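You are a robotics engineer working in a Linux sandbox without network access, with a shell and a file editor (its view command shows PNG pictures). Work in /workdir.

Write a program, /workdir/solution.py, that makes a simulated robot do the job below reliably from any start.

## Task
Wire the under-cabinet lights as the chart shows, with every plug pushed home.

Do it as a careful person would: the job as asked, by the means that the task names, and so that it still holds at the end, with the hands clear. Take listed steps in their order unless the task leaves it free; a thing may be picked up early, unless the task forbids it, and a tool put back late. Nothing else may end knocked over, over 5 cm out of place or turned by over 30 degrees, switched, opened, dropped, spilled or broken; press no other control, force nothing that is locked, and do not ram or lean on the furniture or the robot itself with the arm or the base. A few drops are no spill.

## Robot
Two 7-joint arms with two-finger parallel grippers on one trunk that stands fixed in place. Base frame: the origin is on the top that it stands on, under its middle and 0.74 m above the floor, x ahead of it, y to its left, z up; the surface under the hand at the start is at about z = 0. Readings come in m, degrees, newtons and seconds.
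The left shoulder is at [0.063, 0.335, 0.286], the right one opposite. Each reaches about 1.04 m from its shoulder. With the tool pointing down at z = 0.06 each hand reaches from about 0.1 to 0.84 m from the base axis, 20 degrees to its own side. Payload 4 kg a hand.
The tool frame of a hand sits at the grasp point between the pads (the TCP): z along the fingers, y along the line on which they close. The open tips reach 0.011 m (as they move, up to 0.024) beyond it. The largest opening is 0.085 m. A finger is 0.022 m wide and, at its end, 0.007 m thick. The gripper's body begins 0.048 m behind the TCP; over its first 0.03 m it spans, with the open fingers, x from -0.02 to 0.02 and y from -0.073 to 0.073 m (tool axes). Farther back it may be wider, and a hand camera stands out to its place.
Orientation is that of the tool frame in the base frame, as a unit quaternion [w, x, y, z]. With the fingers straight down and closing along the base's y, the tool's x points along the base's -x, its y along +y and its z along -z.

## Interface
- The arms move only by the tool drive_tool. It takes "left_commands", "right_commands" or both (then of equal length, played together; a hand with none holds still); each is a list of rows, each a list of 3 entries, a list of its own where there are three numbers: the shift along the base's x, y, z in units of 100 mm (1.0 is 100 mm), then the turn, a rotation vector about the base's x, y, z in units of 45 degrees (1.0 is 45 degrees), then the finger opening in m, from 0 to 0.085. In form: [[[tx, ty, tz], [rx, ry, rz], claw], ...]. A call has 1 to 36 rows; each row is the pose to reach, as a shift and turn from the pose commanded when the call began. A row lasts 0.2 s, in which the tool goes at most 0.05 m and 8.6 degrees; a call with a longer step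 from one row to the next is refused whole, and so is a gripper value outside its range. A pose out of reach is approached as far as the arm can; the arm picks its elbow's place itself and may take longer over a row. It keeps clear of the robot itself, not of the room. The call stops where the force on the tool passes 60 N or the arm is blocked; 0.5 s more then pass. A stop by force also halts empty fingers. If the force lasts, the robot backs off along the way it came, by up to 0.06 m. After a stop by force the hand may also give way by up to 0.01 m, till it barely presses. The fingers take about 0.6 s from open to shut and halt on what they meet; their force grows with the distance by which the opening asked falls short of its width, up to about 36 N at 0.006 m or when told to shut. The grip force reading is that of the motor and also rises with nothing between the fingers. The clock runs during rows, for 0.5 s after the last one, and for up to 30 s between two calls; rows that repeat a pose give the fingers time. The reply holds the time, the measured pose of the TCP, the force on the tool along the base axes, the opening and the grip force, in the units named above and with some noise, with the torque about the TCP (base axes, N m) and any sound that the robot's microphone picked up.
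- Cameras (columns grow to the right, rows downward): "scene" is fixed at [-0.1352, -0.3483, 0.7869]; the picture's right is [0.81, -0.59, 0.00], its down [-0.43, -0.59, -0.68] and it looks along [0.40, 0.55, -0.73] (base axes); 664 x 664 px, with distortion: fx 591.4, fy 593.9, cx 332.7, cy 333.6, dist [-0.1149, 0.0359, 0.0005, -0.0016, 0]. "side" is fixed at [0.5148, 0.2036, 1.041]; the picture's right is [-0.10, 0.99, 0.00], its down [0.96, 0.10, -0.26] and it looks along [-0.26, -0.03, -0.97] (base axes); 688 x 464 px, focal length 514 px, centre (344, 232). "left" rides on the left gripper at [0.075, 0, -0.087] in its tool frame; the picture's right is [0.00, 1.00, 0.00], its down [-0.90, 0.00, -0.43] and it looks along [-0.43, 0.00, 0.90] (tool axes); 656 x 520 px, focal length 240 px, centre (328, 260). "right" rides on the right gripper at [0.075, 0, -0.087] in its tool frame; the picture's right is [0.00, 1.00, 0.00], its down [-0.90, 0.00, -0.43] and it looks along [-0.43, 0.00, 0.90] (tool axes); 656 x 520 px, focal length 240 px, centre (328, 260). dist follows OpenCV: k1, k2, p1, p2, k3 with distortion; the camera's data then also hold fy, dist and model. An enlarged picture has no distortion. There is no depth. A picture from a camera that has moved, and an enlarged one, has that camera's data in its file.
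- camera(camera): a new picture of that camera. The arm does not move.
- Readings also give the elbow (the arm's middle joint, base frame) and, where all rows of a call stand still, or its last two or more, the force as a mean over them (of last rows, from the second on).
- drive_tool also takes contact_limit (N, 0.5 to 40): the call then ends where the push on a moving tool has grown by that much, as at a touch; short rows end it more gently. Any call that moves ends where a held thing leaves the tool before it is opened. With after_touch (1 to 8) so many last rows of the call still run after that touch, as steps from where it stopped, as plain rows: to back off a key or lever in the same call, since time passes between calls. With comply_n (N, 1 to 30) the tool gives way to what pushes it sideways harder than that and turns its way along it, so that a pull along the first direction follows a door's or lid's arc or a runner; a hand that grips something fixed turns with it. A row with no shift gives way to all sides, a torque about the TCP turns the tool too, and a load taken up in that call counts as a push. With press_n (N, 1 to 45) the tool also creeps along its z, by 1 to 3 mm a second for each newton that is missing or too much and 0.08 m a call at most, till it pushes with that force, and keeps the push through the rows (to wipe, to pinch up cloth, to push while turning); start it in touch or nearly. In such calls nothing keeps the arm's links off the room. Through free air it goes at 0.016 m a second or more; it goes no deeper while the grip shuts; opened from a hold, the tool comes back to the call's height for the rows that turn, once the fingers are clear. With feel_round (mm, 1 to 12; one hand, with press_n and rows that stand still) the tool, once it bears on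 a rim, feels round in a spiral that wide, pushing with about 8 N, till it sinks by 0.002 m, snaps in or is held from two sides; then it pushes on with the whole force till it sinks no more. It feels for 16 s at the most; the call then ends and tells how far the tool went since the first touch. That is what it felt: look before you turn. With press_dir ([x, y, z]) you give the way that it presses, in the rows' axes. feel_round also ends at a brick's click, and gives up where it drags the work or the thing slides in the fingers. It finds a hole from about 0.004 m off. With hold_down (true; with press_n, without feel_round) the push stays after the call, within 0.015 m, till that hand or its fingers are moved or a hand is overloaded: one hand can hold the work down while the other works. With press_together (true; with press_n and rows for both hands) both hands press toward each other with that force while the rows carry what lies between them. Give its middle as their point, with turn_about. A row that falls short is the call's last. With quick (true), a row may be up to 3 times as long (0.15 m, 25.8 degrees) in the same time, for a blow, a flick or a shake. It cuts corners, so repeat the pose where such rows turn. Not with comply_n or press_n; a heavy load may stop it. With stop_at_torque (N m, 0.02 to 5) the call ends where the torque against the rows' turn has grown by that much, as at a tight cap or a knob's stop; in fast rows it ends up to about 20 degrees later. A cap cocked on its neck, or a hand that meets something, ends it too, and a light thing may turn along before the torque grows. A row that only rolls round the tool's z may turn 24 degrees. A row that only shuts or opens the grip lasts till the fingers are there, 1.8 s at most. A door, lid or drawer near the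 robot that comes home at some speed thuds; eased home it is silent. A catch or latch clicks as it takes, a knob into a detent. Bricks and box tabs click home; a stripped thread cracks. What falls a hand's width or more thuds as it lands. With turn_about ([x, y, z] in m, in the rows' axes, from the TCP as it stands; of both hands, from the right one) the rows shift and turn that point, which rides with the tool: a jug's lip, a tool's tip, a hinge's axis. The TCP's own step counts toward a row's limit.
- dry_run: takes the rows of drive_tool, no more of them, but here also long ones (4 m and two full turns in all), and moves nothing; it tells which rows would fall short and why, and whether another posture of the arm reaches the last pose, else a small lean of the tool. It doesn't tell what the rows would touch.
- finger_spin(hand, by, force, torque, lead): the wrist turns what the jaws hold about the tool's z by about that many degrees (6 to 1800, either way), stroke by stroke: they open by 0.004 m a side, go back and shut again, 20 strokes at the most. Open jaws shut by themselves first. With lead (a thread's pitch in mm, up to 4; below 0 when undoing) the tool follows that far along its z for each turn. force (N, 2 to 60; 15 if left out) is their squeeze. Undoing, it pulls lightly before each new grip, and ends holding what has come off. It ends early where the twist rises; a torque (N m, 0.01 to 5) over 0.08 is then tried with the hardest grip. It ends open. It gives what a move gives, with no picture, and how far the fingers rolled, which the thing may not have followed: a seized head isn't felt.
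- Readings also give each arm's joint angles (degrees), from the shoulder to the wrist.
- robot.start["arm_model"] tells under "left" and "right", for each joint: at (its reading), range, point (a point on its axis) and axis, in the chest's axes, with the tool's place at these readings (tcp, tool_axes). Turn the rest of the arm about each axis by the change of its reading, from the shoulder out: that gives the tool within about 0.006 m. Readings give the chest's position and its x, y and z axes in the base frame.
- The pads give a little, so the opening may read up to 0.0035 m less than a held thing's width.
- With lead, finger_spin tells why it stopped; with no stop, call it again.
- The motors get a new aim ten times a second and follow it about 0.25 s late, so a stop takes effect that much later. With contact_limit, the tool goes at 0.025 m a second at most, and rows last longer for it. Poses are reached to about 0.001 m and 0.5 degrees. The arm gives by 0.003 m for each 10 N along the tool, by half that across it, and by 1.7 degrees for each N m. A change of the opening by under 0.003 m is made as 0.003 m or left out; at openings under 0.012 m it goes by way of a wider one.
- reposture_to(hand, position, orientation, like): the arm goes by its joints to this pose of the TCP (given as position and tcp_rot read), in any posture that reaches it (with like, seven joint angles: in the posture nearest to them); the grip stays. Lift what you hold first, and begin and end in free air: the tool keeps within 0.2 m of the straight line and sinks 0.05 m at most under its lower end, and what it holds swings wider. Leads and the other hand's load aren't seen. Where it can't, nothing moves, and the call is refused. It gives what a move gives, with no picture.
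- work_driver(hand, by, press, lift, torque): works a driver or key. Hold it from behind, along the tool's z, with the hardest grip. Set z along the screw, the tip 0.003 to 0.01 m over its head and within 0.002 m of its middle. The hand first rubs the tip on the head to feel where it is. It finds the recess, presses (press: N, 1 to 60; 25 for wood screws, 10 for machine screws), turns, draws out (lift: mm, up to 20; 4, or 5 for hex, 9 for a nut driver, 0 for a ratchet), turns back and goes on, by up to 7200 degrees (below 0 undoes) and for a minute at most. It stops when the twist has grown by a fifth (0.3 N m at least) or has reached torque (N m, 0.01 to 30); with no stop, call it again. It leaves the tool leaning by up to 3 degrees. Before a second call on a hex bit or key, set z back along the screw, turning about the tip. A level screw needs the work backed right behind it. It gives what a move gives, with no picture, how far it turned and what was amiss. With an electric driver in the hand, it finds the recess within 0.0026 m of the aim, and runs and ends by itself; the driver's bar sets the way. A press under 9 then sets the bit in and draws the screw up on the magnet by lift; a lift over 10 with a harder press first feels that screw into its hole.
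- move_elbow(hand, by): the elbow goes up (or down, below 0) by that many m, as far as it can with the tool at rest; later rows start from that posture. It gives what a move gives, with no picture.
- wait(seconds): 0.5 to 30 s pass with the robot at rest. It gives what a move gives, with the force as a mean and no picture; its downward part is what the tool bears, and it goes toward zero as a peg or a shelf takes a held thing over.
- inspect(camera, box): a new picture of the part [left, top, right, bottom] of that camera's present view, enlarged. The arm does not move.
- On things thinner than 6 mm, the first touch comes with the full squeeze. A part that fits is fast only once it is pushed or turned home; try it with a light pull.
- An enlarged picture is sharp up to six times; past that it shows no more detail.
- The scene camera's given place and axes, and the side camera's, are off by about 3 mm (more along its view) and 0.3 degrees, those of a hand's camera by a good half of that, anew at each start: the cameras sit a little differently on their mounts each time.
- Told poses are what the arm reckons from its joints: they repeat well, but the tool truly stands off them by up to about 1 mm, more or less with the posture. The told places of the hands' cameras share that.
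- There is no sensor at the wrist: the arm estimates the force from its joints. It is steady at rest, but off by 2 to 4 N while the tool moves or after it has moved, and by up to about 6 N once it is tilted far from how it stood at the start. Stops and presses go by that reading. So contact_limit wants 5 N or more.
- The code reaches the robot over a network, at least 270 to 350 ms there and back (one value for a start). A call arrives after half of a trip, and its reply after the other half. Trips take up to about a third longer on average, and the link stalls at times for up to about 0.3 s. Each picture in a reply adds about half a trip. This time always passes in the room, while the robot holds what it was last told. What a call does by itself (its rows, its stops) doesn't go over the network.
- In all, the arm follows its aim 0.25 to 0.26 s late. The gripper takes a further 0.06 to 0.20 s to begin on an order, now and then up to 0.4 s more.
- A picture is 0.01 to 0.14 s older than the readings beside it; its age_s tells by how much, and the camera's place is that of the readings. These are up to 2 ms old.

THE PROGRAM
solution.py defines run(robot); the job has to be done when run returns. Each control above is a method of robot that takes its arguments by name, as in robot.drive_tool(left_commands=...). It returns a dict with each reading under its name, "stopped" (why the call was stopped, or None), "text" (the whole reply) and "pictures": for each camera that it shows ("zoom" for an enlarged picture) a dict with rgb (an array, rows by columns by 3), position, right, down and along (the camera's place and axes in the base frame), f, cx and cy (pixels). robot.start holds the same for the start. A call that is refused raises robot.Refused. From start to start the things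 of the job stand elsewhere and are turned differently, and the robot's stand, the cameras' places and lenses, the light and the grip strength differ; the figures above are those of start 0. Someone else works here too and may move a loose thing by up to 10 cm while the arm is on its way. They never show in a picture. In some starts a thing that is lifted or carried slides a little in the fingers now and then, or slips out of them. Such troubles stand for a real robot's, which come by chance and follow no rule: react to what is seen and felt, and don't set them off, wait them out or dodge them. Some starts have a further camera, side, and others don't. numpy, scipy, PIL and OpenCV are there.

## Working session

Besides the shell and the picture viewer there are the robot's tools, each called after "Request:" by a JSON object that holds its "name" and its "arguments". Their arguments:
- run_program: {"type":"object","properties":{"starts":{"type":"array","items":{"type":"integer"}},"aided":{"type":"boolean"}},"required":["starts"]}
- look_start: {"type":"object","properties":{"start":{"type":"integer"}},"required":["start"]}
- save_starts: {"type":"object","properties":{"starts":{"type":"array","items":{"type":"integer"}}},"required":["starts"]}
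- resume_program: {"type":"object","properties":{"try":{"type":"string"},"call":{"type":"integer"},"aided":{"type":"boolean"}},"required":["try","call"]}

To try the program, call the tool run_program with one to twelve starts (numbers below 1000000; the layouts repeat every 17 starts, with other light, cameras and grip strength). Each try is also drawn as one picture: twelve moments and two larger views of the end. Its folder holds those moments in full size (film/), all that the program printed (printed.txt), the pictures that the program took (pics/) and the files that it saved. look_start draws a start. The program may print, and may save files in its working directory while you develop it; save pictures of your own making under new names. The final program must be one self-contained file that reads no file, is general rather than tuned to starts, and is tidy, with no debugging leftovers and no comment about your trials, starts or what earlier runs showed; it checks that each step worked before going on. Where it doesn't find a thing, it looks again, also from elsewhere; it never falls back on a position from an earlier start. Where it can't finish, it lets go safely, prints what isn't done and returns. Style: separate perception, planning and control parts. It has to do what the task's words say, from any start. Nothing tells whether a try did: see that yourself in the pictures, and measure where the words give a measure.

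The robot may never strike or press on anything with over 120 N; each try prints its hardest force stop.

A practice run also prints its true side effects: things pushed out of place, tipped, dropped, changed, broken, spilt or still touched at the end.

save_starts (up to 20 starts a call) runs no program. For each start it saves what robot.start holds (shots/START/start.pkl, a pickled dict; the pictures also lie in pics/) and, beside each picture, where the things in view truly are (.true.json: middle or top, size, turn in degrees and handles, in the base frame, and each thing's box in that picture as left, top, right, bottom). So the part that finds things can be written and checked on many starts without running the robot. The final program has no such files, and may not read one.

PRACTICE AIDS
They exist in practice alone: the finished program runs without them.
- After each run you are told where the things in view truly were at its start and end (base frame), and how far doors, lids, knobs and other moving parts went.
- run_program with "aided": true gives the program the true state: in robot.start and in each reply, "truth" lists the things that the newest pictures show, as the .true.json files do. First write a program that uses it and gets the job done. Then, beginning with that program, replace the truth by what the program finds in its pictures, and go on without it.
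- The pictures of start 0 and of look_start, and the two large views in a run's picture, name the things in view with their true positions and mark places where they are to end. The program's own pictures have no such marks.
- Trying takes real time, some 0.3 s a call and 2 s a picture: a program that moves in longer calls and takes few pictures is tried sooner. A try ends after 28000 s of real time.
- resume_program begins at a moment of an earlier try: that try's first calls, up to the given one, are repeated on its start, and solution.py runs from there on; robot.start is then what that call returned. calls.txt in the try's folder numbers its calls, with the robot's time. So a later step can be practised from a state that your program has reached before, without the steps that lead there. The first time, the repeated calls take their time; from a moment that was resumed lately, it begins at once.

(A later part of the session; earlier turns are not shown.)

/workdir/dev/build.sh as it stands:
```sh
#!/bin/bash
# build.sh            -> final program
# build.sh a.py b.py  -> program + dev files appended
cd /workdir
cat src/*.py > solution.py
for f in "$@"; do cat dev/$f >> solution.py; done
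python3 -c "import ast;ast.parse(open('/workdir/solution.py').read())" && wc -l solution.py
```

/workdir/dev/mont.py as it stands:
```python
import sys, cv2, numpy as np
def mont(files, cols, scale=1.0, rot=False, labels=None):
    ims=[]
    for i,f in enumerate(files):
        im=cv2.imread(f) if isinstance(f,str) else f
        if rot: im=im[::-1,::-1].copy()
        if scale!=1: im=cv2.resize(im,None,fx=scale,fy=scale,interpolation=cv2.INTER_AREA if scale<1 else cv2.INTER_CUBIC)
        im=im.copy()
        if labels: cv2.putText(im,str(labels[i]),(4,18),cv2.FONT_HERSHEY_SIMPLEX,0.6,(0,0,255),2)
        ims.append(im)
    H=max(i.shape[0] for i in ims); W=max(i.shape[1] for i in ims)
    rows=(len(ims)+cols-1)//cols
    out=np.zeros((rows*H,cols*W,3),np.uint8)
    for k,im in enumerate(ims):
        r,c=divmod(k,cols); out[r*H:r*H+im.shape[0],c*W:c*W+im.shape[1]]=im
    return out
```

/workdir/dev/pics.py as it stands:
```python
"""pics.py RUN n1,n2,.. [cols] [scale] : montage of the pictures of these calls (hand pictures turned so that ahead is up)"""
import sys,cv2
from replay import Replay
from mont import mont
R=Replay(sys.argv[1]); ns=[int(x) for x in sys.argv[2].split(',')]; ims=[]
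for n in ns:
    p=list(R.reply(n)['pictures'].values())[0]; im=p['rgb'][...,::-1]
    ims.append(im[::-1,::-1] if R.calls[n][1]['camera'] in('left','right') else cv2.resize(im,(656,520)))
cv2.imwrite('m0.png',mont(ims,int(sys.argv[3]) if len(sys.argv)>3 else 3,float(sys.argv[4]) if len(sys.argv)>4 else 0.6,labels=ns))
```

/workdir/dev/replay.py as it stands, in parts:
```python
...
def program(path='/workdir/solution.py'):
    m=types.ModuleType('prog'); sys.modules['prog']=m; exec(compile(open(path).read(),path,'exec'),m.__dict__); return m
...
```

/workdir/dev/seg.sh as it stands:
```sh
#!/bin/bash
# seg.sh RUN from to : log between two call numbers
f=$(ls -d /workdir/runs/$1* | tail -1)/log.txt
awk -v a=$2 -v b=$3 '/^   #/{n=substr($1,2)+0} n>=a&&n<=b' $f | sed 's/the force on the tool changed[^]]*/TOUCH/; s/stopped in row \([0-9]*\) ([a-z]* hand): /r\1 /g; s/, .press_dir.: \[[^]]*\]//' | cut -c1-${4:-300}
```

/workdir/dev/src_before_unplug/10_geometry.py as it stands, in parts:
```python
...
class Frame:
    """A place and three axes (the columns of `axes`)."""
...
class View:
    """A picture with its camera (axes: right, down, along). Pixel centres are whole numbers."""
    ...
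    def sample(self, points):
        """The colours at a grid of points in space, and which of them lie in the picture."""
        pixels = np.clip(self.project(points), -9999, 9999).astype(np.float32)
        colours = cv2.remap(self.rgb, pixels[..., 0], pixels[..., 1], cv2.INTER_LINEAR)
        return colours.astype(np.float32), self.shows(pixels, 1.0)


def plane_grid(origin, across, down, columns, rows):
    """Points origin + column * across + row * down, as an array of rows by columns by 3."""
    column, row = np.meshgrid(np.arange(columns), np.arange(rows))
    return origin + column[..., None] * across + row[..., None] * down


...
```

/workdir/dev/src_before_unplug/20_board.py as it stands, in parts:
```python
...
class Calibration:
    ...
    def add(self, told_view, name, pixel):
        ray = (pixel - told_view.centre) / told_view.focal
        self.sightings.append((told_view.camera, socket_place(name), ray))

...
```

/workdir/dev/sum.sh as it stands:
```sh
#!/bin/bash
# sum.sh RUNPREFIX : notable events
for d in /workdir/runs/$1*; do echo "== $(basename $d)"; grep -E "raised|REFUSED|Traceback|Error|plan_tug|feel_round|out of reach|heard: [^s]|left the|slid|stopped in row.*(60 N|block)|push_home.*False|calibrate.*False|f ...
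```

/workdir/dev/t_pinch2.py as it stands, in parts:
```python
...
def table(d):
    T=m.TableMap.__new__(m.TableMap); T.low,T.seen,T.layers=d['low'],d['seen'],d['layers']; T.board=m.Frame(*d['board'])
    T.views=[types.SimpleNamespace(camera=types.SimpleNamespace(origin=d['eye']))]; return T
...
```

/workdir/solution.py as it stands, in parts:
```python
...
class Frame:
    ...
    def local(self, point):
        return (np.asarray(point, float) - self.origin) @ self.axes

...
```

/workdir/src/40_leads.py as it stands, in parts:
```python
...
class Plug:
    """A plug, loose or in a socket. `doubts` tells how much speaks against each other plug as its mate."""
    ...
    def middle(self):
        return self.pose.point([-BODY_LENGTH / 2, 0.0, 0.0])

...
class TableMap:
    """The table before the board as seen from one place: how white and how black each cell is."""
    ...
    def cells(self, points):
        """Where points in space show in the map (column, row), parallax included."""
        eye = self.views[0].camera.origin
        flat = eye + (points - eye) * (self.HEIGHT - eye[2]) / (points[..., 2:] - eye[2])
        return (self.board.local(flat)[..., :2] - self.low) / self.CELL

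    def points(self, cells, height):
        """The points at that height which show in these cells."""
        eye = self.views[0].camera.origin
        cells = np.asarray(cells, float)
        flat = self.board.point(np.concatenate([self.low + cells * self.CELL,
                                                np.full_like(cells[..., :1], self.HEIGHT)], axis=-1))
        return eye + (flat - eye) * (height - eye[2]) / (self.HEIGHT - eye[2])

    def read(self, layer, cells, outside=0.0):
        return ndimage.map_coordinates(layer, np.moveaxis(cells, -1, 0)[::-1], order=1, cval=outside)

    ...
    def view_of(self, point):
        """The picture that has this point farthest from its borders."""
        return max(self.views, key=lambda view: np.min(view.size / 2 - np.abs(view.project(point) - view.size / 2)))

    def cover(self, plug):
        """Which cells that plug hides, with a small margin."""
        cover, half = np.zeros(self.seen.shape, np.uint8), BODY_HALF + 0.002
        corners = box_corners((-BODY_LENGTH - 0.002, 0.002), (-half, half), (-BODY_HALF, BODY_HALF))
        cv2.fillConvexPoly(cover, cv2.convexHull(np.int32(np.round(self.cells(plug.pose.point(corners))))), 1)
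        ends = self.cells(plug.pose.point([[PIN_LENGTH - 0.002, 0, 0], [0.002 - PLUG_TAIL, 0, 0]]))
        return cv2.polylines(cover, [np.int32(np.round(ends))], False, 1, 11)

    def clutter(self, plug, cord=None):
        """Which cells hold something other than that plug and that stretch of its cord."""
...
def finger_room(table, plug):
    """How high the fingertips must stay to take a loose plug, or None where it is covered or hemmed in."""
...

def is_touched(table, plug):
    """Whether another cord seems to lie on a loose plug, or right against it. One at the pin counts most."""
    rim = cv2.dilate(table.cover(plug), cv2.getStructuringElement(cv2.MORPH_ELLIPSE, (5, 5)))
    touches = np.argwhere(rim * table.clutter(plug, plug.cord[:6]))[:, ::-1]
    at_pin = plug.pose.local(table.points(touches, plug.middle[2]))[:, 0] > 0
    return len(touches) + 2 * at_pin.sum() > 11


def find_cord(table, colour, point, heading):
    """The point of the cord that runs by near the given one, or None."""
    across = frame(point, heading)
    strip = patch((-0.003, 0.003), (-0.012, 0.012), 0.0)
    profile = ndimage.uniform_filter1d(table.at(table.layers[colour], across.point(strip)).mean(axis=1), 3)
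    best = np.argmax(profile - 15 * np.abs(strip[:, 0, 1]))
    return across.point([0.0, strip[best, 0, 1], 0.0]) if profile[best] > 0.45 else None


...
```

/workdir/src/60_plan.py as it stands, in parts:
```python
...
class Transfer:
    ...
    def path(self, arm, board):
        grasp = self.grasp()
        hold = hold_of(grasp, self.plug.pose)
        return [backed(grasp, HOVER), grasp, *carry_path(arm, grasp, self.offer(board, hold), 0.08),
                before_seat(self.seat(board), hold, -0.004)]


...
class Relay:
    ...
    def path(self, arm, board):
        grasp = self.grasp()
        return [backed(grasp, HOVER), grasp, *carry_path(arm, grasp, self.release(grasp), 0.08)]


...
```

```bash
cd /workdir/dev && cat > t_touch_eval.py <<'EOF'
import sys,pickle,glob; sys.path.insert(0,'/workdir/dev')
import numpy as np, cv2, replay
m=replay.program(); F=lambda t:m.Frame(*t)
def cases():
    for f in sorted(glob.glob('/tmp/surveys/*.pkl')):
        for e in pickle.load(open(f,'rb')):
            views=[m.View(cv2.imdecode(p,1),F(c),fo,ce) for p,c,fo,ce in e['views']]; board=F(e['board'])
            for colour,pose,cord in e['plugs']:
                yield e,views,board,m.Plug(colour,F(pose),cord=cord)
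if __name__=='__main__':
    out=[]; last=None
    for e,views,board,plug in cases():
        if e is not last: table=m.TableMap(views,board,e['pillars']); last=e
        c=np.int32(table.cells(plug.middle)); S=45
        if min(c)<S or c[0]+S>=table.seen.shape[1] or c[1]+S>=table.seen.shape[0]: continue
        sl=np.s_[c[1]-S:c[1]+S,c[0]-S:c[0]+S]
        small=m.TableMap.__new__(m.TableMap); small.views=[m.View(None,v.camera,v.focal,v.centre) for v in views]; 
        rgb=table.view_of(plug.middle).sample(m.plane_grid(table.grid[c[1]-S,c[0]-S]-0.00025*(board.axes[:,0]+board.axes[:,1]),board.axes[:,0]*0.0005,board.axes[:,1]*0.0005,4*S,4*S))[0].astype(np.uint8)
        out.append(dict(run=e['run'],n=e['n'],colour=plug.colour,pose=(plug.pose.origin,plug.pose.axes),cord=plug.cord,cam=(views[0].camera.origin,views[0].camera.axes),board=e['board'],low=table.low+(c-S)*table.CELL,layers={k:v[sl].astype(np.float16) for k,v in table.layers.items()},seen=table.seen[sl].copy(),rgb=rgb))
    pickle.dump(out,open('/tmp/touch_cases.pkl','wb')); print(len(out))
EOF
time python3 t_touch_eval.py
cat > t_touch_show.py <<'EOF'
import sys,pickle; sys.path.insert(0,'/workdir/dev')
import numpy as np, cv2, replay
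m=replay.program(); F=lambda t:m.Frame(*t)
def load():
    for e in pickle.load(open('/tmp/touch_cases.pkl','rb')):
        t=m.TableMap.__new__(m.TableMap); t.views=[m.View(None,F(e['cam']),None,None)]; t.board=F(e['board']); t.low=e['low']; t.seen=e['seen']; t.layers={k:v.astype(np.float32) for k,v in e['layers'].items()}
        yield e,t,m.Plug(e['colour'],F(e['pose']),cord=e['cord'])
def tile(e,t,p,touches,text):
    im=np.ascontiguousarray(e['rgb'][...,::-1]); cov=cv2.resize(t.cover(p),None,fx=2,fy=2,interpolation=cv2.INTER_NEAREST)
    cv2.drawContours(im,cv2.findContours(cov,cv2.RETR_EXTERNAL,cv2.CHAIN_APPROX_NONE)[0],-1,(0,200,0),1)
    for x,y in touches: im[2*y:2*y+2,2*x:2*x+2]=(0,0,255)
    im=np.ascontiguousarray(im[15:-15,15:-15]); cv2.putText(im,text,(2,11),0,0.38,(0,255,255),1); return im
def sheet(tiles,cols=10):
    tiles=tiles+[np.zeros_like(tiles[0])]*(-len(tiles)%cols)
    cv2.imwrite('/workdir/dev/m0.png',np.vstack([np.hstack(tiles[i:i+cols]) for i in range(0,len(tiles),cols)]))
if __name__=='__main__':
    tiles=[]; seen=set(); n=0
    for i,(e,t,p) in enumerate(load()):
        rim=cv2.dilate(t.cover(p),cv2.getStructuringElement(cv2.MORPH_ELLIPSE,(5,5))); touches=np.argwhere(rim*t.clutter(p,p.cord[:6]))[:,::-1]
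        f=m.is_touched(t,p); n+=f; key=(e['run'],tuple((p.middle[:2]/0.012).round()))
        if (f or (e['run']=='019_start4087' and e['n'] in (84,85) and p.colour=='black')) and key not in seen:
            seen.add(key); tiles.append(tile(e,t,p,touches,f'{i} {e["run"][-4:]} {len(touches)} {int(f)}'))
    print(i,n,len(tiles)); sheet(tiles[:70])
EOF
python3 t_touch_show.py
```

```text
1236
1235 178 128
real	1m22.941s
user	1m20.718s
sys	0m3.286s
```

View /workdir/dev/m0.png

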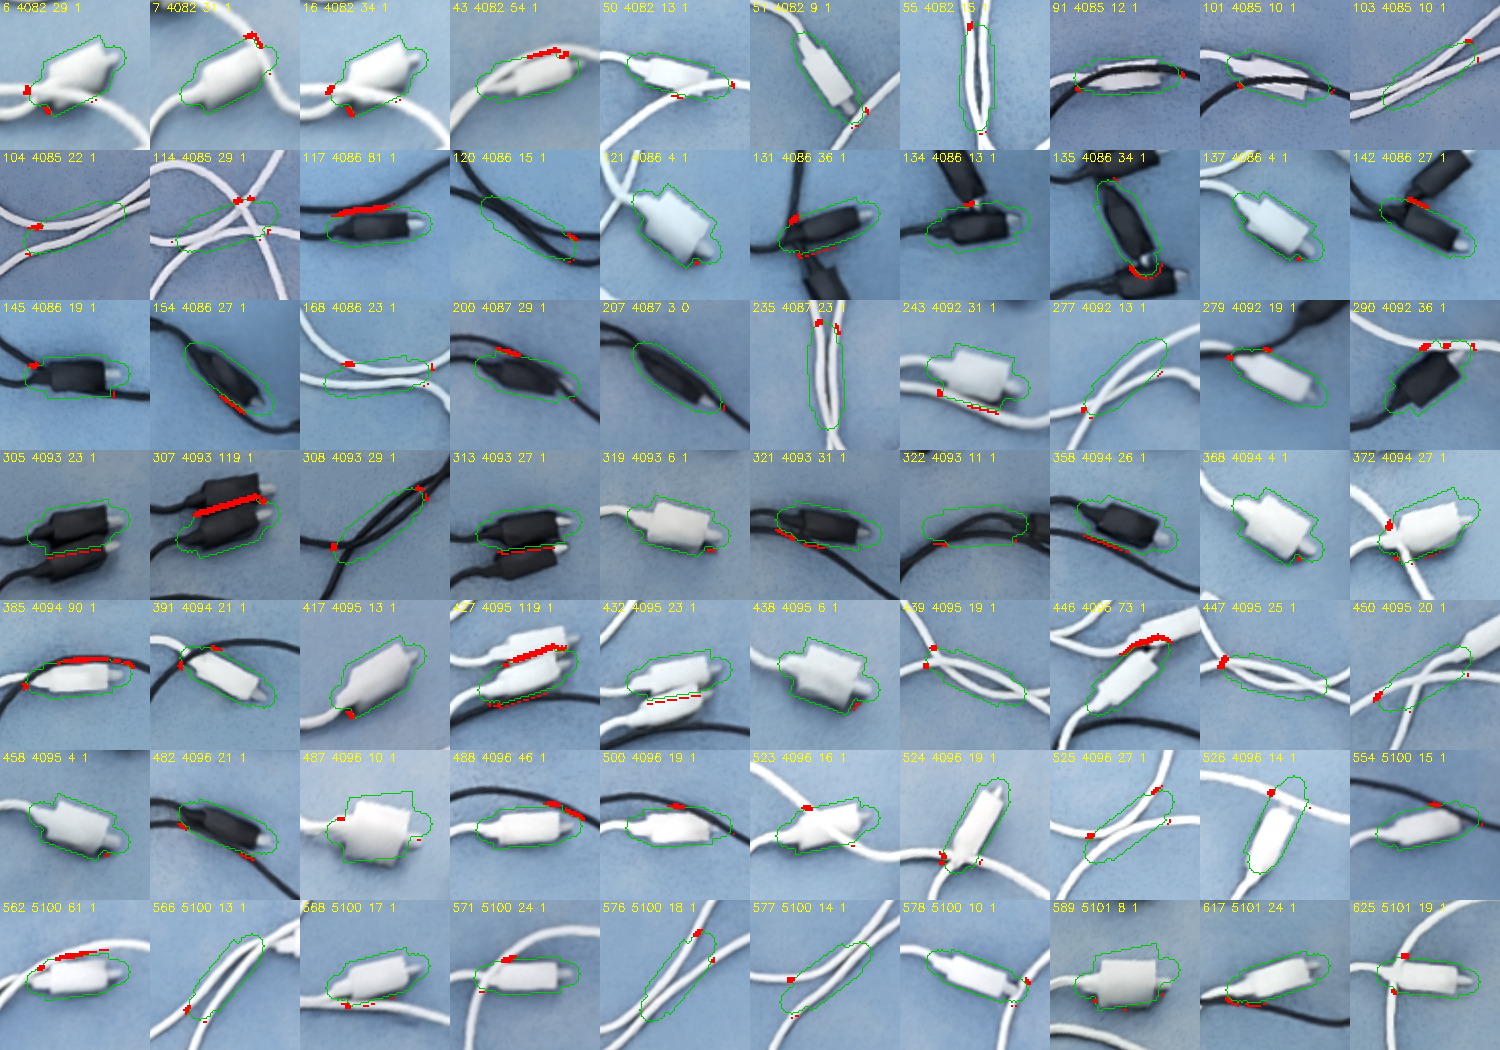

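```bash
cd /workdir && cp solution.py /tmp/sol_prev.py && python3 - <<'EOF'
p='src/40_leads.py'; s=open(p).read()
old=s[s.index('def is_touched'):s.index('def find_cord')]
new='''def is_touched(table, plug):
    """Whether another cord seems to lie on a loose plug, right against it, or at its pin."""
    labels = ndimage.label(table.clutter(plug, plug.cord[:6]), np.ones((3, 3)))[0]
    no_mere_shadow = (labels > 0) & (np.bincount(labels.ravel())[labels] > 30)
    rim = cv2.dilate(table.cover(plug), cv2.getStructuringElement(cv2.MORPH_ELLIPSE, (5, 5)))
    touches = np.argwhere(rim * no_mere_shadow)[:, ::-1]
    at_pin = plug.pose.local(table.points(touches, plug.middle[2]))[:, 0] > 0
    return len(touches) > 11 or at_pin.sum() > 1


'''
open(p,'w').write(s.replace(old,new))
EOF
dev/build.sh hooks.py spies.py; cd dev; cat > t_touch_diff.py <<'EOF'
from t_touch_show import *
old=replay.program('/tmp/sol_prev.py'); tiles={True:[],False:[]}; seen=set(); n=np.zeros(2,int)
for i,(e,t,p) in enumerate(load()):
    a,b=bool(old.is_touched(t,p)),bool(m.is_touched(t,p)); n+=(a,b); key=(e['run'],tuple((p.middle[:2]/0.012).round()))
    if a!=b and key not in seen:
        seen.add(key); rim=cv2.dilate(t.cover(p),cv2.getStructuringElement(cv2.MORPH_ELLIPSE,(5,5))); touches=np.argwhere(rim*t.clutter(p,p.cord[:6]))[:,::-1]
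        tiles[b].append(tile(e,t,p,touches,f'{i} {e["run"][-4:]} {len(touches)} {"NEW" if b else "off"}'))
print(n,len(tiles[True]),len(tiles[False])); sheet(tiles[True]+tiles[False])
EOF
python3 t_touch_diff.py
```

```text
2174 solution.py
[178 161] 5 21
```

View /workdir/dev/m0.png

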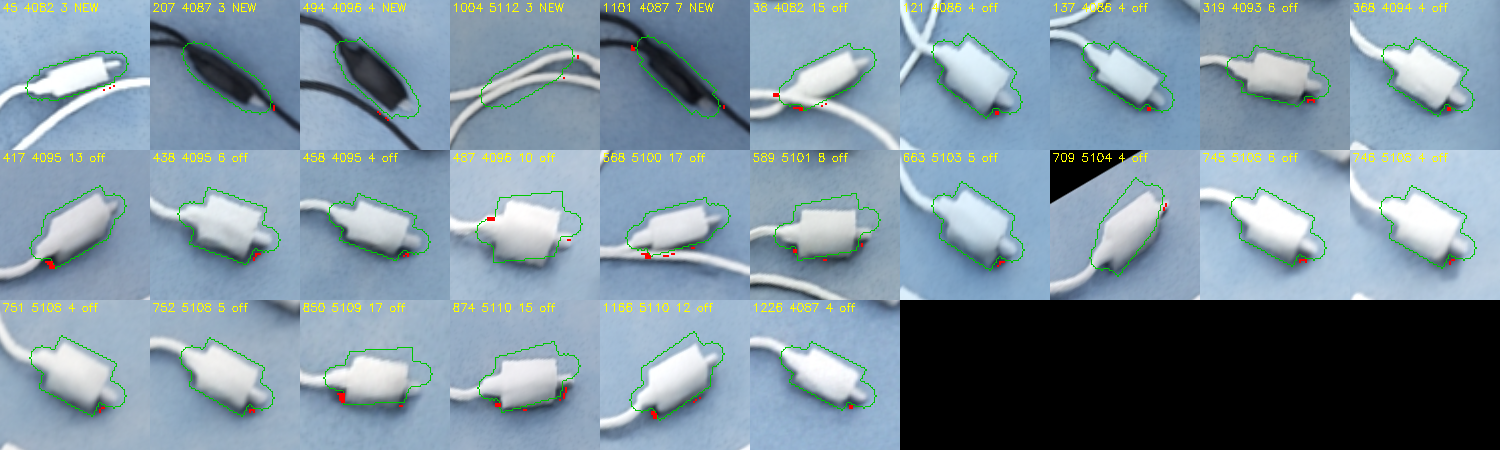

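```bash
cd /workdir/dev; cat > t_touch_miss.py <<'EOF'
from t_touch_show import *
tiles=[]; seen=set()
for i,(e,t,p) in enumerate(load()):
    if m.is_touched(t,p) or m.finger_room(t,p) is None: continue
    key=(e['run'],tuple((p.middle[:2]/0.012).round()))
    lab=m.ndimage.label(t.clutter(p,p.cord[:6]),np.ones((3,3)))[0]; big=(lab>0)&(np.bincount(lab.ravel())[lab]>20)
    rim=cv2.dilate(t.cover(p),cv2.getStructuringElement(cv2.MORPH_ELLIPSE,(9,9))); touches=np.argwhere(rim*big)[:,::-1]
    if len(touches) and key not in seen:
        seen.add(key); tiles.append(tile(e,t,p,touches,f'{i} {e["run"][-4:]} {len(touches)}'))
print(len(tiles)); sheet(tiles[:70])
EOF
python3 t_touch_miss.py
```

```text
34
```

View /workdir/dev/m0.png

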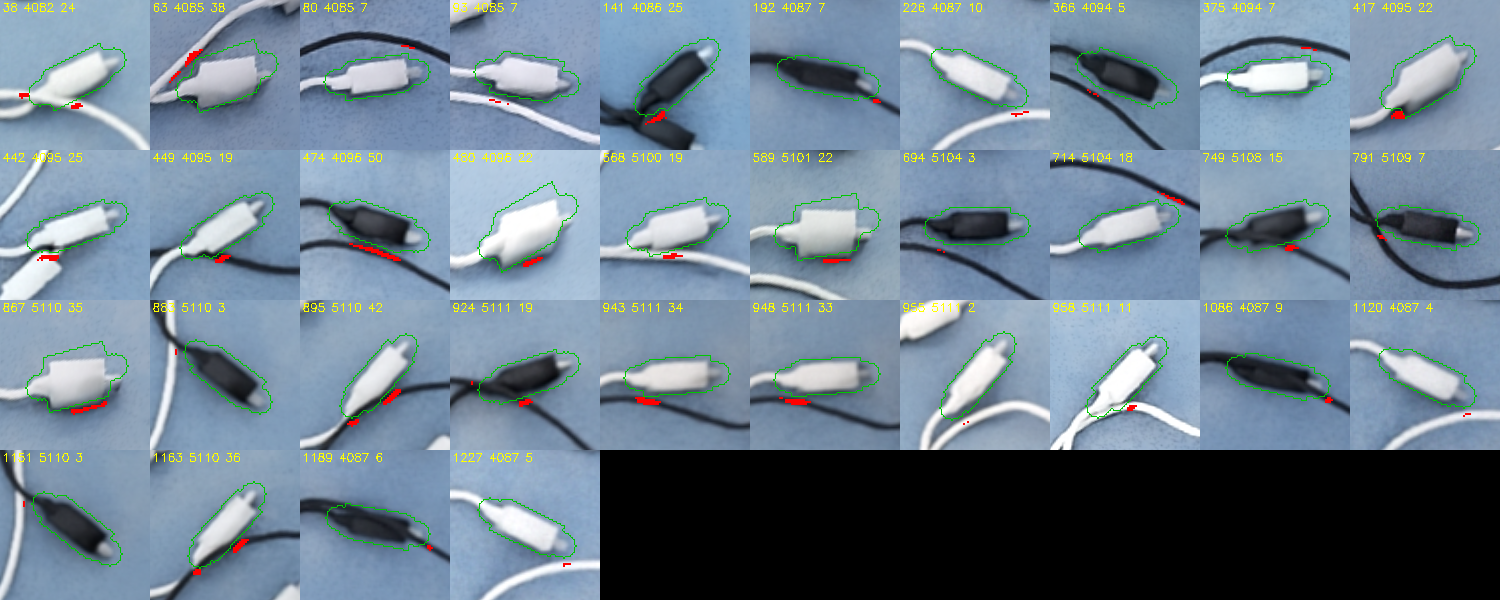

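```bash
cd /workdir/dev; cat > t_touch_cnt.py <<'EOF'
from t_touch_show import *
must={192,1086,1189,207,1101,749,924,895,1163,38,958,449}
rows=[]
for i,(e,t,p) in enumerate(load()):
    if m.finger_room(t,p) is None and i not in must: continue
    lab=m.ndimage.label(t.clutter(p,p.cord[:6]),np.ones((3,3)))[0]; big=(lab>0)&(np.bincount(lab.ravel())[lab]>30); r=[]
    for k in (5,7):
        rim=cv2.dilate(t.cover(p),cv2.getStructuringElement(cv2.MORPH_ELLIPSE,(k,k))); touches=np.argwhere(rim*big)[:,::-1]
        r+=[len(touches),int((p.pose.local(t.points(touches,p.middle[2]))[:,0]>0).sum())]
    if r[2] and (not m.is_touched(t,p) or i in must): print(i,r,'MUST' if i in must else '',end=' | ')
EOF
python3 t_touch_cnt.py
```

```text
38 [8, 0, 15, 0] MUST | 63 [5, 0, 14, 0]  | 69 [8, 0, 23, 0]  | 76 [10, 0, 23, 0]  | 81 [5, 0, 13, 0]  | 90 [6, 0, 16, 0]  | 141 [5, 0, 12, 0]  | 192 [1, 1, 4, 4] MUST | 207 [3, 3, 6, 6] MUST | 226 [0, 0, 1, 1]  | 442 [6, 0, 15, 0]  | 449 [3, 0, 9, 0] MUST | 474 [4, 0, 23, 2]  | 480 [2, 0, 9, 0]  | 568 [5, 0, 12, 0]  | 589 [2, 0, 10, 0]  | 714 [0, 0, 3, 3]  | 749 [3, 0, 8, 0] MUST | 791 [0, 0, 1, 0]  | 867 [3, 0, 18, 0]  | 895 [11, 0, 24, 0] MUST | 898 [8, 0, 19, 0]  | 924 [4, 0, 10, 0] MUST | 943 [9, 0, 20, 0]  | 948 [7, 0, 17, 0]  | 958 [2, 0, 5, 0] MUST | 1086 [1, 1, 4, 4] MUST | 1101 [7, 2, 14, 6] MUST | 1163 [10, 0, 21, 0] MUST | 1167 [8, 0, 15, 0]  | 1189 [1, 1, 3, 3] MUST | 1227 [0, 0, 1, 1]  | 
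```

```bash
cd /workdir && cp solution.py /tmp/sol_prev.py && sed -i 's/rim = cv2.dilate(table.cover(plug), cv2.getStructuringElement(cv2.MORPH_ELLIPSE, (5, 5)))/rim = cv2.dilate(table.cover(plug), cv2.getStructuringElement(cv2.MORPH_ELLIPSE, (7, 7)))/; s/return len(touches) > 11 or at_pin.sum() > 1/return len(touches) > 18 or at_pin.sum() > 1/' src/40_leads.py && dev/build.sh hooks.py spies.py && cd dev && python3 t_touch_diff.py; cat short.py sabotage.py
```

```text
2174 solution.py
[161 176] 13 0
# dev only: makes the final check believe that two plugs stand out, to exercise push_again on plugs that are home
_sg, _told = seated_gap, set()
def seated_gap(view, colour, seat):
    gap = _sg(view, colour, seat); key = len(_told); _told.add(key)
    return 0.0016 if key in (0, 3, 8) else gap

_check = Job.check_plugs; _done = []
def _sabotage(job):
    if not _done:
        _done.append(1)
        for socket, out in (("DIMMER IN", 0.0055), ("RANGE", 0.0055), ("CONTROLLER 2", 0.03)):
            if socket not in job.seated: continue
            t = job.transfers[socket]; hand = job.use(t.side)
            seat, hold = t.seat(hand.board), hold_of(t.grasp(), t.plug.pose); grip = before_seat(seat, hold, 0.0)
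            hand.travel(backed(grip, HOVER), [grip], PLUG_OPENING); log('SABOTAGE', socket, hand.grip_at(grip))
            for k in range(1, 16):
                hand.follow([before_seat(seat, hold, 0.0015 * k)] * 2)
                if seat.local((hand.pose @ hold).origin)[0] < -0.0045 and np.dot(hand.force, seat.axes[:, 0]) < 4: break
            hand.move(before_seat(seat, hold, out), 0.003); hand.let_go()
    return _check(job)
Job.check_plugs = _sabotage
```

```bash
cd /workdir && printf '\n# dev only\ndef is_touched(table, plug): return False\n' > dev/notouch.py && dev/build.sh hooks.py spies.py notouch.py
```

```text
2177 solution.py
```

Request:
{"name": "run_program", "arguments": {"starts": [4087], "aided": true}}

```text
start 4087: the program ran to its end; ended at 596 s after 269 calls; force stops 0; side effects: none; picture: runs/025_start4087/film.png
truly, at the start (base frame, m): black link lead middle [0.205, 0.377, 0.002]; black plug middle [0.308, 0.42, 0.006], turned -82.0 degrees; black plug middle [0.316, 0.365, 0.006], turned -82.0 degrees; black link lead middle [0.2, 0.224, 0.002]; black plug middle [0.3, 0.273, 0.006], turned -79.0 degrees; black plug middle [0.312, 0.218, 0.006], turned -79.0 degrees; white link lead middle [0.18, 0.046, 0.002]; white plug middle [0.284, 0.086, 0.006], turned -83.0 degrees; white plug middle [0.291, 0.031, 0.006], turned -83.0 degrees; white link lead middle [0.195, -0.134, 0.002]; white plug middle [0.28, -0.062, 0.006], turned -64.0 degrees; white plug middle [0.304, -0.113, 0.006], turned -64.0 degrees; white link lead middle [0.218, -0.321, 0.002]; white plug middle [0.299, -0.244, 0.006], turned -61.0 degrees; white plug middle [0.326, -0.293, 0.006], turned -61.0 degrees; wiring chart middle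 [0.619, 0.059, 0.133], turned -92.0 degrees
truly, at the end (base frame, m): black link lead middle [0.291, 0.312, 0.015]; black plug middle [0.374, 0.37, 0.031], turned -90.0 degrees; black plug middle [0.373, 0.289, 0.031], turned -89.0 degrees; black link lead middle [0.266, 0.151, 0.014]; black plug middle [0.374, 0.251, 0.031], turned -90.0 degrees; black plug middle [0.373, 0.067, 0.031], turned -91.0 degrees; white link lead middle [0.269, 0.061, 0.012]; white plug middle [0.374, 0.155, 0.031], turned -89.0 degrees; white plug middle [0.373, -0.047, 0.031], turned -90.0 degrees; white link lead middle [0.267, -0.059, 0.012]; white plug middle [0.374, 0.029, 0.031], turned -89.0 degrees; white plug middle [0.374, -0.15, 0.031], turned -91.0 degrees; white link lead middle [0.274, -0.135, 0.014]; white plug middle [0.374, -0.009, 0.031], turned -89.0 degrees; white plug middle [0.373, -0.265, 0.031], turned -90.0 degrees
```

```bash
cd /workdir && dev/sum.sh 025 260; grep -E "seated_gap" runs/025_start4087/log.txt; dev/seg.sh 025 84 150 230
```

```text
== 025_start4087
   #107 t252.8 r 10 {'press_n': 36, 'comply_n': 3} [0.3664 0.2509 0.0527] [ 1.4 -0.5 -3.6] F [-1.3, -2.2, 0.0] w 0.012 j7 110.6 ['r10 the arm was blocked; the commanded pose is now the measured one']
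push_home [0.1s] False
plug_in raised Setback('the plug did not snap home')
is_empty [0.1s] NOTE DIMMER OUT True
plan_tug [0.4s] b[0.299 0.265]h48 right at [0.2724 0.2361 0.0018] h24 pitch 0 open 0.016 shift [-0.035  -0.0606  0.    ] cost 1.2
seated_gap [0.0s] white [ 0.3803 -0.266   0.032 ] -1.5 match 0.99 NOTE
seated_gap [0.0s] white [ 0.3807 -0.151   0.032 ] -1.6 match 0.97 NOTE
snaps: 24 24 14 24 14 14 14 24 24 14  min certainty: 29 40 40 
seated_gap [0.0s] white [ 0.3803 -0.266   0.032 ] -1.5 match 0.99 NOTE
seated_gap [0.0s] white [ 0.3807 -0.151   0.032 ] -1.6 match 0.97 NOTE
seated_gap [0.0s] white [ 0.381 -0.048  0.032] -0.4 match 0.99
seated_gap [0.0s] white [ 0.3811 -0.01    0.032 ] -0.4 match 0.97
seated_gap [0.0s] white [0.3812 0.028  0.032 ] -0.4 match 0.98
seated_gap [0.0s] black [0.3814 0.066  0.032 ] -0.3 match 0.97
seated_gap [0.0s] white [0.3816 0.154  0.032 ] -0.0 match 0.96
seated_gap [0.0s] black [0.3819 0.2505 0.032 ] -0.1 match 0.79
seated_gap [0.0s] black [0.3821 0.2885 0.032 ] 0.8 match 0.98
seated_gap [0.0s] black [0.3823 0.3695 0.032 ] 0.9 match 1.00
   #84 t192.8 l 4  [0.3786 0.0663 0.1006] [-0.2 -0.  -9.2] F [0.7, -0.7, -1.7] w 0.0188 j7 134.3 
   #85 t195.2 l 8  [0.2407 0.1571 0.2991] [ 0.2 -0.1 -0. ] F [1.4, -2.3, -2.4] w 0.0848 j7 142.0 
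   #86 pic21 inspect {'camera': 'left', 'box': [0, 0, 370, 293]}
   #87 pic22 inspect {'camera': 'left', 'box': [286, 0, 656, 293]}
survey [3.3s] y=0.09 b[0.299 0.268]h44>CONTROLLER IN c136 | w[ 0.3   -0.116]h23>3 c146 | w[0.286 0.029]h6>4 c147 | w[ 0.276 -0.065]h24>1 c146 | w[0.28  0.085]h7>2 c147 | w[ 0.294 -0.247]h29>None c69 | w[ 0.322 -0.3  ]h15>None c69
finger_room [0.0s] b[0.299 0.268]h44 0.002 err [ 1.2415 -0.5874 -0.0403] dh -0.6
finger_room [0.0s] b[0.299 0.268]h44 0.002 err [ 1.2415 -0.5874 -0.0403] dh -0.6
plan_transfer [0.1s] right b[0.299 0.268]h44 -> DIMMER OUT pitch 0 roll 0 seat 0 cost 1.2 sure 136
   #88 t203.8 l 17  [0.2635 0.6292 0.3004] [120.1   0.1   0.1] F [0.2, -1.9, -1.2] w 0.0848 j7 120.9 
   #89 t209.5 r 21  [0.2918 0.1241 0.1322] [13.2  0.1 -0.6] F [-0.1, 0.1, -0.3] w 0.0852 j7 113.8 
   #90 t211.5 r 6  [0.2978 0.2669 0.0865] [44.4  0.1 -0.5] F [-0.1, 0.2, 0.6] w 0.0852 j7 141.2 
   #91 pic23 inspect {'camera': 'right', 'box': [254, 197, 402, 315]}
finger_room [0.0s] b[0.299 0.268]h45 0.002 err [ 1.2593 -0.9991 -0.0395] dh -0.3
   #92 t214.0 r 6  [0.2968 0.266  0.0455] [44.8  0.   0.5] F [-0.1, -0.6, -0.4] w 0.0188 j7 139.8 
   #93 t215.8 r 2 {'contact_limit': 9} [0.2975 0.2656 0.0262] [44.9  0.1  0.6] F [-0.5, -0.9, 0.8] w 0.0188 j7 139.5 
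   #94 t217.6 r 3  [0.2975 0.2657 0.0266] [44.9  0.1  0.6] F [-0.3, -0.8, 1.3] w 0.012 j7 139.5 
   #95 t223.2 r 10 {'contact_limit': 12} [0.3072 0.2514 0.0519] [-0.2 -0.2  0.2] F [-0.1, 0.4, 0.0] w 0.012 j7 100.1 
   #96 pic24 inspect {'camera': 'right', 'box': [218, 243, 438, 417]}
sight_sockets [0.0s] ['DIMMER OUT'] of ['DIMMER OUT'] miss [0.5592 0.0143]
fit_held_plug [0.2s] match 0.82 0.64 moved [ 0.8373 -0.7042  0.1447] [-0.5  0.  -0.7] err [ 1.4043 -0.3241 -0.4861] dh -0.8
   #97 t225.4 r 4  [0.352  0.2514 0.0532] [0.5 0.3 0.7] F [-0.2, -0.2, -0.2] w 0.012 j7 105.0 
   #98 t226.7 r 2  [0.3527 0.251  0.0518] [ 0.5 -0.2  0.6] F [0.2, -1.2, -0.1] w 0.012 j7 105.1 
   #99 t228.1 r 1 {'contact_limit': 7} [0.3572 0.2508 0.0513] [ 0.5 -0.2  0.6] F [-1.1, -1.6, -1.3] w 0.012 j7 105.6 ["r1 TOUCH]
   #100 t230.9 r 10 {'press_n': 14} [0.3624 0.2511 0.0516] [ 0.8 -0.8 -0.1] F [-13.7, -6.7, 2.4] w 0.012 j7 107.2 
enter [0.0s] True at [-3.6904 -0.1764 -0.9689]
   #101 t233.7 r 10 {'press_n': 24, 'comply_n': 3} [0.3654 0.2505 0.0522] [ 2.  -0.5 -1.6] F [-23.2, -1.9, 1.0] w 0.012 j7 109.5 
   #102 t237.1 r 13 {'press_n': 24} [0.3655 0.2506 0.0521] [ 1.6 -0.6 -1.4] F [-24.3, -3.2, 0.9] w 0.012 j7 109.1 
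   #103 t239.9 r 10 {'press_n': 24, 'comply_n': 3} [0.3655 0.2505 0.0521] [ 1.5 -0.3 -1.3] F [-23.2, -2.7, 0.4] w 0.012 j7 109.0 
   #104 t243.3 r 13 {'press_n': 24} [0.3656 0.2505 0.0522] [ 1.7 -0.5 -1.6] F [-22.6, -3.1, 0.8] w 0.012 j7 109.4 
   #105 t246.1 r 10 {'press_n': 30, 'comply_n': 3} [0.3658 0.2505 0.0524] [ 2.1 -0.5 -2.1] F [-29.4, -3.7, 1.7] w 0.012 j7 110.0 
   #106 t249.5 r 13 {'press_n': 30} [0.3659 0.2507 0.0523] [ 1.6 -0.8 -2.1] F [-29.7, -3.2, 0.2] w 0.012 j7 109.7 
   #107 t252.8 r 10 {'press_n': 36, 'comply_n': 3} [0.3664 0.2509 0.0527] [ 1.4 -0.5 -3.6] F [-1.3, -2.2, 0.0] w 0.012 j7 110.6 ['r10 the arm was blocked; the commanded pose is now the measured one']
   #108 t256.2 r 13 {'press_n': 36} [0.368  0.2512 0.0531] [ 2.3 -1.7 -6.1] F [-34.9, -13.1, 10.5] w 0.012 j7 113.2 
push_home [0.1s] False
   #109 t258.1 r 6 {'press_n': 3} [0.3671 0.2508 0.0524] [ 1.5 -0.6 -3.7] F [-3.8, -1.7, 1.7] w 0.012 j7 110.9 
   #110 t259.5 r 1 {'contact_limit': 40} [0.3654 0.2502 0.052 ] [ 1.3 -0.1 -2.5] F [13.1, 5.0, -4.1] w 0.012 j7 109.4 
   #111 t261.1 r 4  [0.2954 0.252  0.0533] [ 0.9 -0.7 -0.2] F [0.2, -0.4, 0.1] w 0.012 j7 100.0 
   #112 t266.4 r 9 {'contact_limit': 12} [0.297  0.2656 0.0289] [44.7  0.1  0.7] F [0.7, -0.8, 0.6] w 0.012 j7 138.7 
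plug_in raised Setback('the plug did not snap home')
   #113 t268.0 r 3  [0.2973 0.2657 0.0294] [44.7  0.1  0.7] F [0.5, -0.7, 0.4] w 0.0188 j7 138.7 
   #114 t269.6 r 4  [0.2965 0.2652 0.0746] [44.7  0.1  0.7] F [0.1, -0.1, 0.2] w 0.0188 j7 139.6 
   #115 t273.2 r 14  [0.3463 0.2216 0.1106] [ 0.1 21.9 29.9] F [1.1, -0.5, -0.3] w 0.0852 j7 55.5 
   #116 pic25 inspect {'camera': 'right', 'box': [259, 184, 391, 288]}
is_empty [0.1s] NOTE DIMMER OUT True
   #117 t276.2 r 8  [0.2406 0.1567 0.2995] [0.2 0.3 0.1] F [0.4, -0.2, -0.8] w 0.0852 j7 102.2 
   #118 pic26 inspect {'camera': 'right', 'box': [0, 0, 370, 293]}
   #119 pic27 inspect {'camera': 'right', 'box': [286, 0, 656, 293]}
survey [3.5s] y=0.09 b[0.299 0.265]h48>CONTROLLER IN c149 | w[ 0.277 -0.067]h23>4 c149 | w[0.287 0.028]h5>3 c147 | w[0.28  0.084]h7>2 c147 | w[ 0.301 -0.118]h23>1 c149 | w[ 0.296 -0.25 ]h28>None c72 | w[ 0.323 -0.3  ]h28>None c72
finger_room [0.0s] b[0.299 0.265]h48 None err [-0.1936 -1.2094 -0.1266] dh 0.5
plan_transfer [0.0s] none
plan_tug [0.4s] b[0.299 0.265]h48 right at [0.2724 0.2361 0.0018] h24 pitch 0 open 0.016 shift [-0.035  -0.0606  0.    ] cost 1.2
   #120 t283.5 r 8  [0.2725 0.236  0.0842] [23.3 -0.1 -0.1] F [-1.3, -0.7, -0.6] w 0.0852 j7 121.0 
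   #121 pic28 inspect {'camera': 'right', 'box': [262, 201, 394, 305]}
   #122 t285.8 r 5  [0.2727 0.236  0.0403] [23.8  0.  -0.1] F [0.0, -1.2, -0.3] w 0.0156 j7 120.4 
   #123 t287.1 r 3  [0.2726 0.2363 0.0293] [23.3 -0.2  0.3] F [0.4, -0.9, -0.4] w 0.0156 j7 119.5 
   #124 t288.7 r 1 {'contact_limit': 6} [0.2725 0.2366 0.0242] [23.4 -0.2  0.2] F [0.3, -0.7, 0.2] w 0.0156 j7 119.4 ["r1 TOUCH]
   #125 t289.9 r 2  [0.2725 0.2367 0.0242] [23.3 -0.1  0.3] F [0.2, -0.3, -0.4] w 0.0156 j7 119.4 
   #126 t291.5 r 3  [0.2725 0.2367 0.0241] [23.3 -0.1  0.3] F [0.2, -0.2, -0.6] w 0.0024 j7 119.4 
   #127 t296.1 r 4 {'contact_limit': 12} [0.2374 0.1755 0.0298] [23.4 -0.2  0.3] F [-0.5, -0.1, 0.5] w 0.0024 j7 114.2 
   #128 t297.7 r 3  [0.2375 0.1756 0.03  ] [23.3 -0.1  0.3] F [-0.8, -0.2, 0.4] w 0.0196 j7 114.2 
   #129 t299.3 r 4  [0.2375 0.1757 0.0752] [23.3 -0.1  0.3] F [-0.1, 0.5, -0.8] w 0.0196 j7 115.3 
   #130 t301.8 r 8  [0.2407 0.1558 0.2998] [ 0.2  0.  -0.3] F [0.2, -0.2, 0.2] w 0.0852 j7 102.2 
   #131 pic29 inspect {'camera': 'right', 'box': [0, 0, 370, 293]}
   #132 pic30 inspect {'camera': 'right', 'box': [286, 0, 656, 293]}
survey [3.3s] y=0.09 b[0.272 0.195]h31>CONTROLLER IN c117 | w[ 0.276 -0.067]h24>4 c150 | w[0.28  0.084]h6>6 c149 | w[ 0.296 -0.25 ]h27>None c74 | w[ 0.301 -0.118]h23>1 c150 | w[ 0.323 -0.301]h21>None c74 | w[0.288 0.025]h-0>2 c149
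finger_room [0.0s] b[0.272 0.195]h31 0.002 err [ 0.1849 -1.0897 -0.0839] dh -0.3
finger_room [0.0s] b[0.272 0.195]h31 0.002 err [ 0.1849 -1.0897 -0.0839] dh -0.3
plan_transfer [0.1s] right b[0.272 0.195]h31 -> DIMMER OUT pitch 0 roll 0 seat 0 cost 0.0 sure 117
   #133 t308.4 r 8  [0.2719 0.1945 0.0858] [30.4  0.  -0.6] F [-0.7, -0.7, -0.1] w 0.0852 j7 127.1 
   #134 pic31 inspect {'camera': 'right', 'box': [253, 196, 402, 315]}
finger_room [0.0s] b[0.273 0.196]h31 0.002 err [ 0.844  -0.4016 -0.0581] dh -0.1
   #135 t310.7 r 5  [0.2711 0.1944 0.046 ] [30.9 -0.3 -0.8] F [0.0, 0.0, 0.1] w 0.0192 j7 126.3 
   #136 t312.5 r 2 {'contact_limit': 9} [0.271  0.1948 0.0262] [30.9  0.  -0.6] F [-0.4, 0.0, 0.7] w 0.0192 j7 125.6 
   #137 t314.1 r 3  [0.2711 0.1949 0.0264] [30.9  0.2 -0.6] F [-0.5, 0.1, 0.8] w 0.012 j7 125.6 
   #138 t321.2 r 8 {'contact_limit': 12} [0.3068 0.2511 0.0522] [0.2 0.1 0.1] F [-0.5, -0.1, -0.1] w 0.012 j7 103.9 
   #139 pic32 inspect {'camera': 'right', 'box': [217, 242, 438, 417]}
sight_sockets [0.0s] ['DIMMER OUT'] of ['DIMMER OUT'] miss [0.3443 0.0587]
fit_held_plug [0.2s] match 0.93 0.68 moved [ 0.9931 -0.215   0.2527] [0.5 0.1 0.1] err [ 1.6706 -0.13    0.0503] dh 0.7
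   #140 t323.5 r 4  [0.3528 0.251  0.0521] [-0.7 -0.3  0.1] F [0.0, 0.2, 0.6] w 0.012 j7 107.7 
   #141 t324.7 r 2  [0.3526 0.251  0.0524] [-0.2  0.2  0.1] F [0.1, 0.7, 0.4] w 0.012 j7 108.1 
   #142 t326.1 r 1 {'contact_limit': 7} [0.3596 0.2508 0.0515] [-0.1  0.3  0.1] F [1.2, 1.2, -2.5] w 0.012 j7 108.7 ["r1 TOUCH]
   #143 t328.9 r 10 {'press_n': 14} [0.3634 0.2511 0.0519] [ 0.1 -0.2 -1. ] F [-14.6, -6.0, 3.3] w 0.012 j7 110.2 
enter [0.0s] True at [-3.1628  0.1312 -0.5252]
   #144 t331.7 r 10 {'press_n': 24, 'comply_n': 3} [0.3682 0.2512 0.0519] [ 0.3 -0.2 -1.6] F [-24.8, -4.0, 0.5] w 0.012 j7 111.1 ['heard: snap']
   #145 t334.1 r 8 {'press_n': 32, 'comply_n': 3} [0.3684 0.2511 0.0521] [ 0.5 -0.2 -2.3] F [-31.8, -2.7, 0.0] w 0.012 j7 111.8 
push_home [0.0s] True
   #146 t336.0 r 6 {'press_n': 3} [0.3679 0.2508 0.0516] [ 0.1  0.7 -0.6] F [-2.8, 8.0, -7.6] w 0.012 j7 110.1 
   #147 t338.1 r 3  [0.3679 0.2508 0.0516] [ 0.1  0.7 -0.6] F [-1.2, -0.6, -1.4] w 0.0188 j7 110.1 
   #148 t339.8 r 5  [0.3724 0.2457 0.0995] [-0.5  0.2 -0.1] F [-0.2, 1.2, -0.2] w 0.0188 j7 110.3 
   #149 t342.5 r 9  [0.2405 0.0507 0.3005] [ 0.1 -0.2  0.2] F [0.8, -0.4, -0.5] w 0.0852 j7 107.3 
   #150 pic33 inspect {'camera': 'right', 'box': [0, 0, 370, 293]}
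```

```bash
cd /workdir && grep -E "pic[0-9]+ " runs/025_start4087/log.txt | tail -7; cd dev; python3 pics.py 025_start4087 $(grep -E "pic[0-9]+ " ../runs/025_start4087/log.txt | tail -3 | sed 's/ *#\([0-9]*\).*/\1/' | paste -sd,),139,96,150 3 0.75
```

```text
   #245 pic54 inspect {'camera': 'left', 'box': [286, 0, 656, 293]}
   #247 pic55 inspect {'camera': 'left', 'box': [253, 196, 402, 314]}
   #252 pic56 inspect {'camera': 'left', 'box': [219, 242, 437, 415]}
   #262 pic57 inspect {'camera': 'left', 'box': [214, 106, 448, 292]}
   #264 pic58 inspect {'camera': 'left', 'box': [214, 109, 446, 292]}
   #266 pic59 inspect {'camera': 'left', 'box': [228, 121, 434, 284]}
   #268 pic60 inspect {'camera': 'left', 'box': [186, 127, 379, 279]}
```

View /workdir/dev/m0.png

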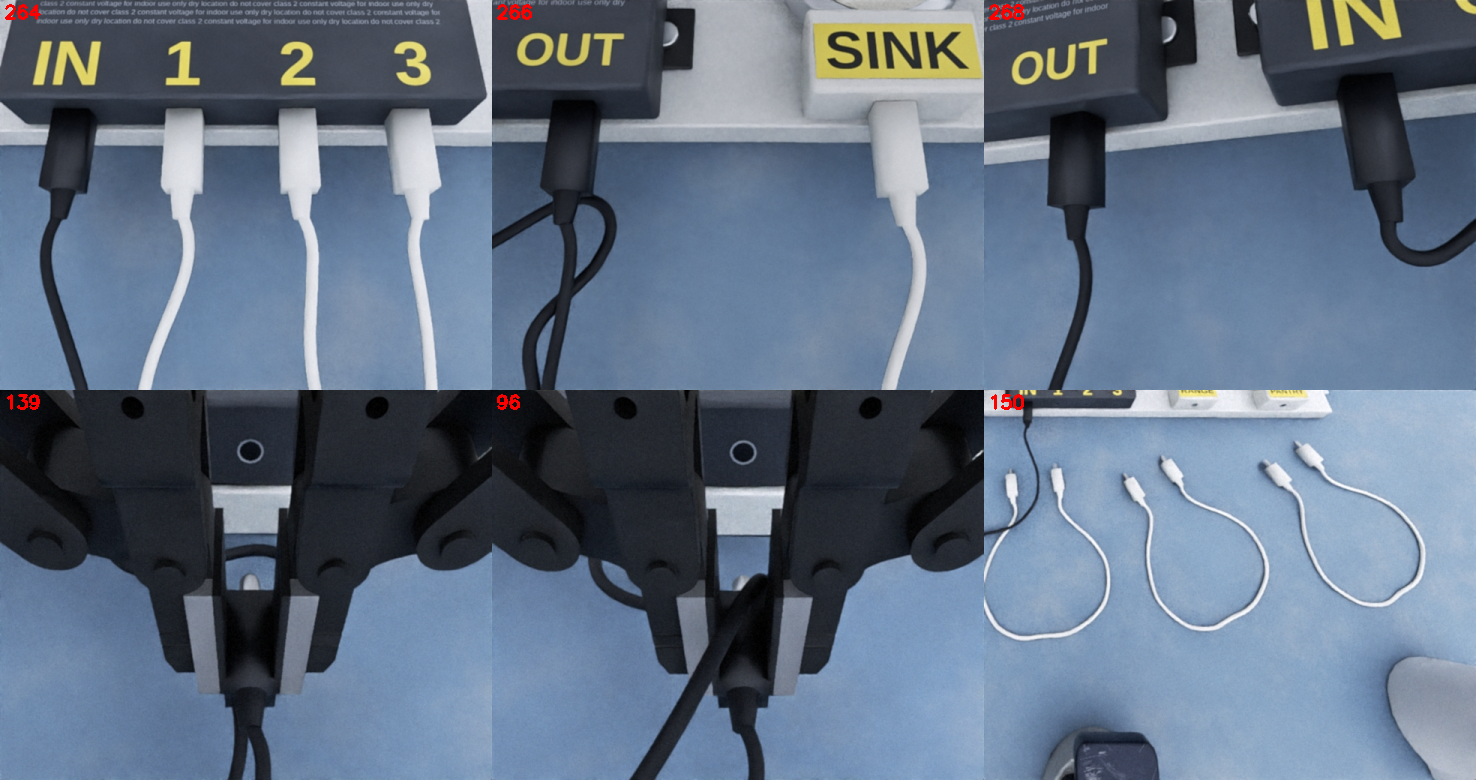

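```bash
cd /workdir && dev/build.sh hooks.py spies.py sabotage.py
```

```text
2190 solution.py
```

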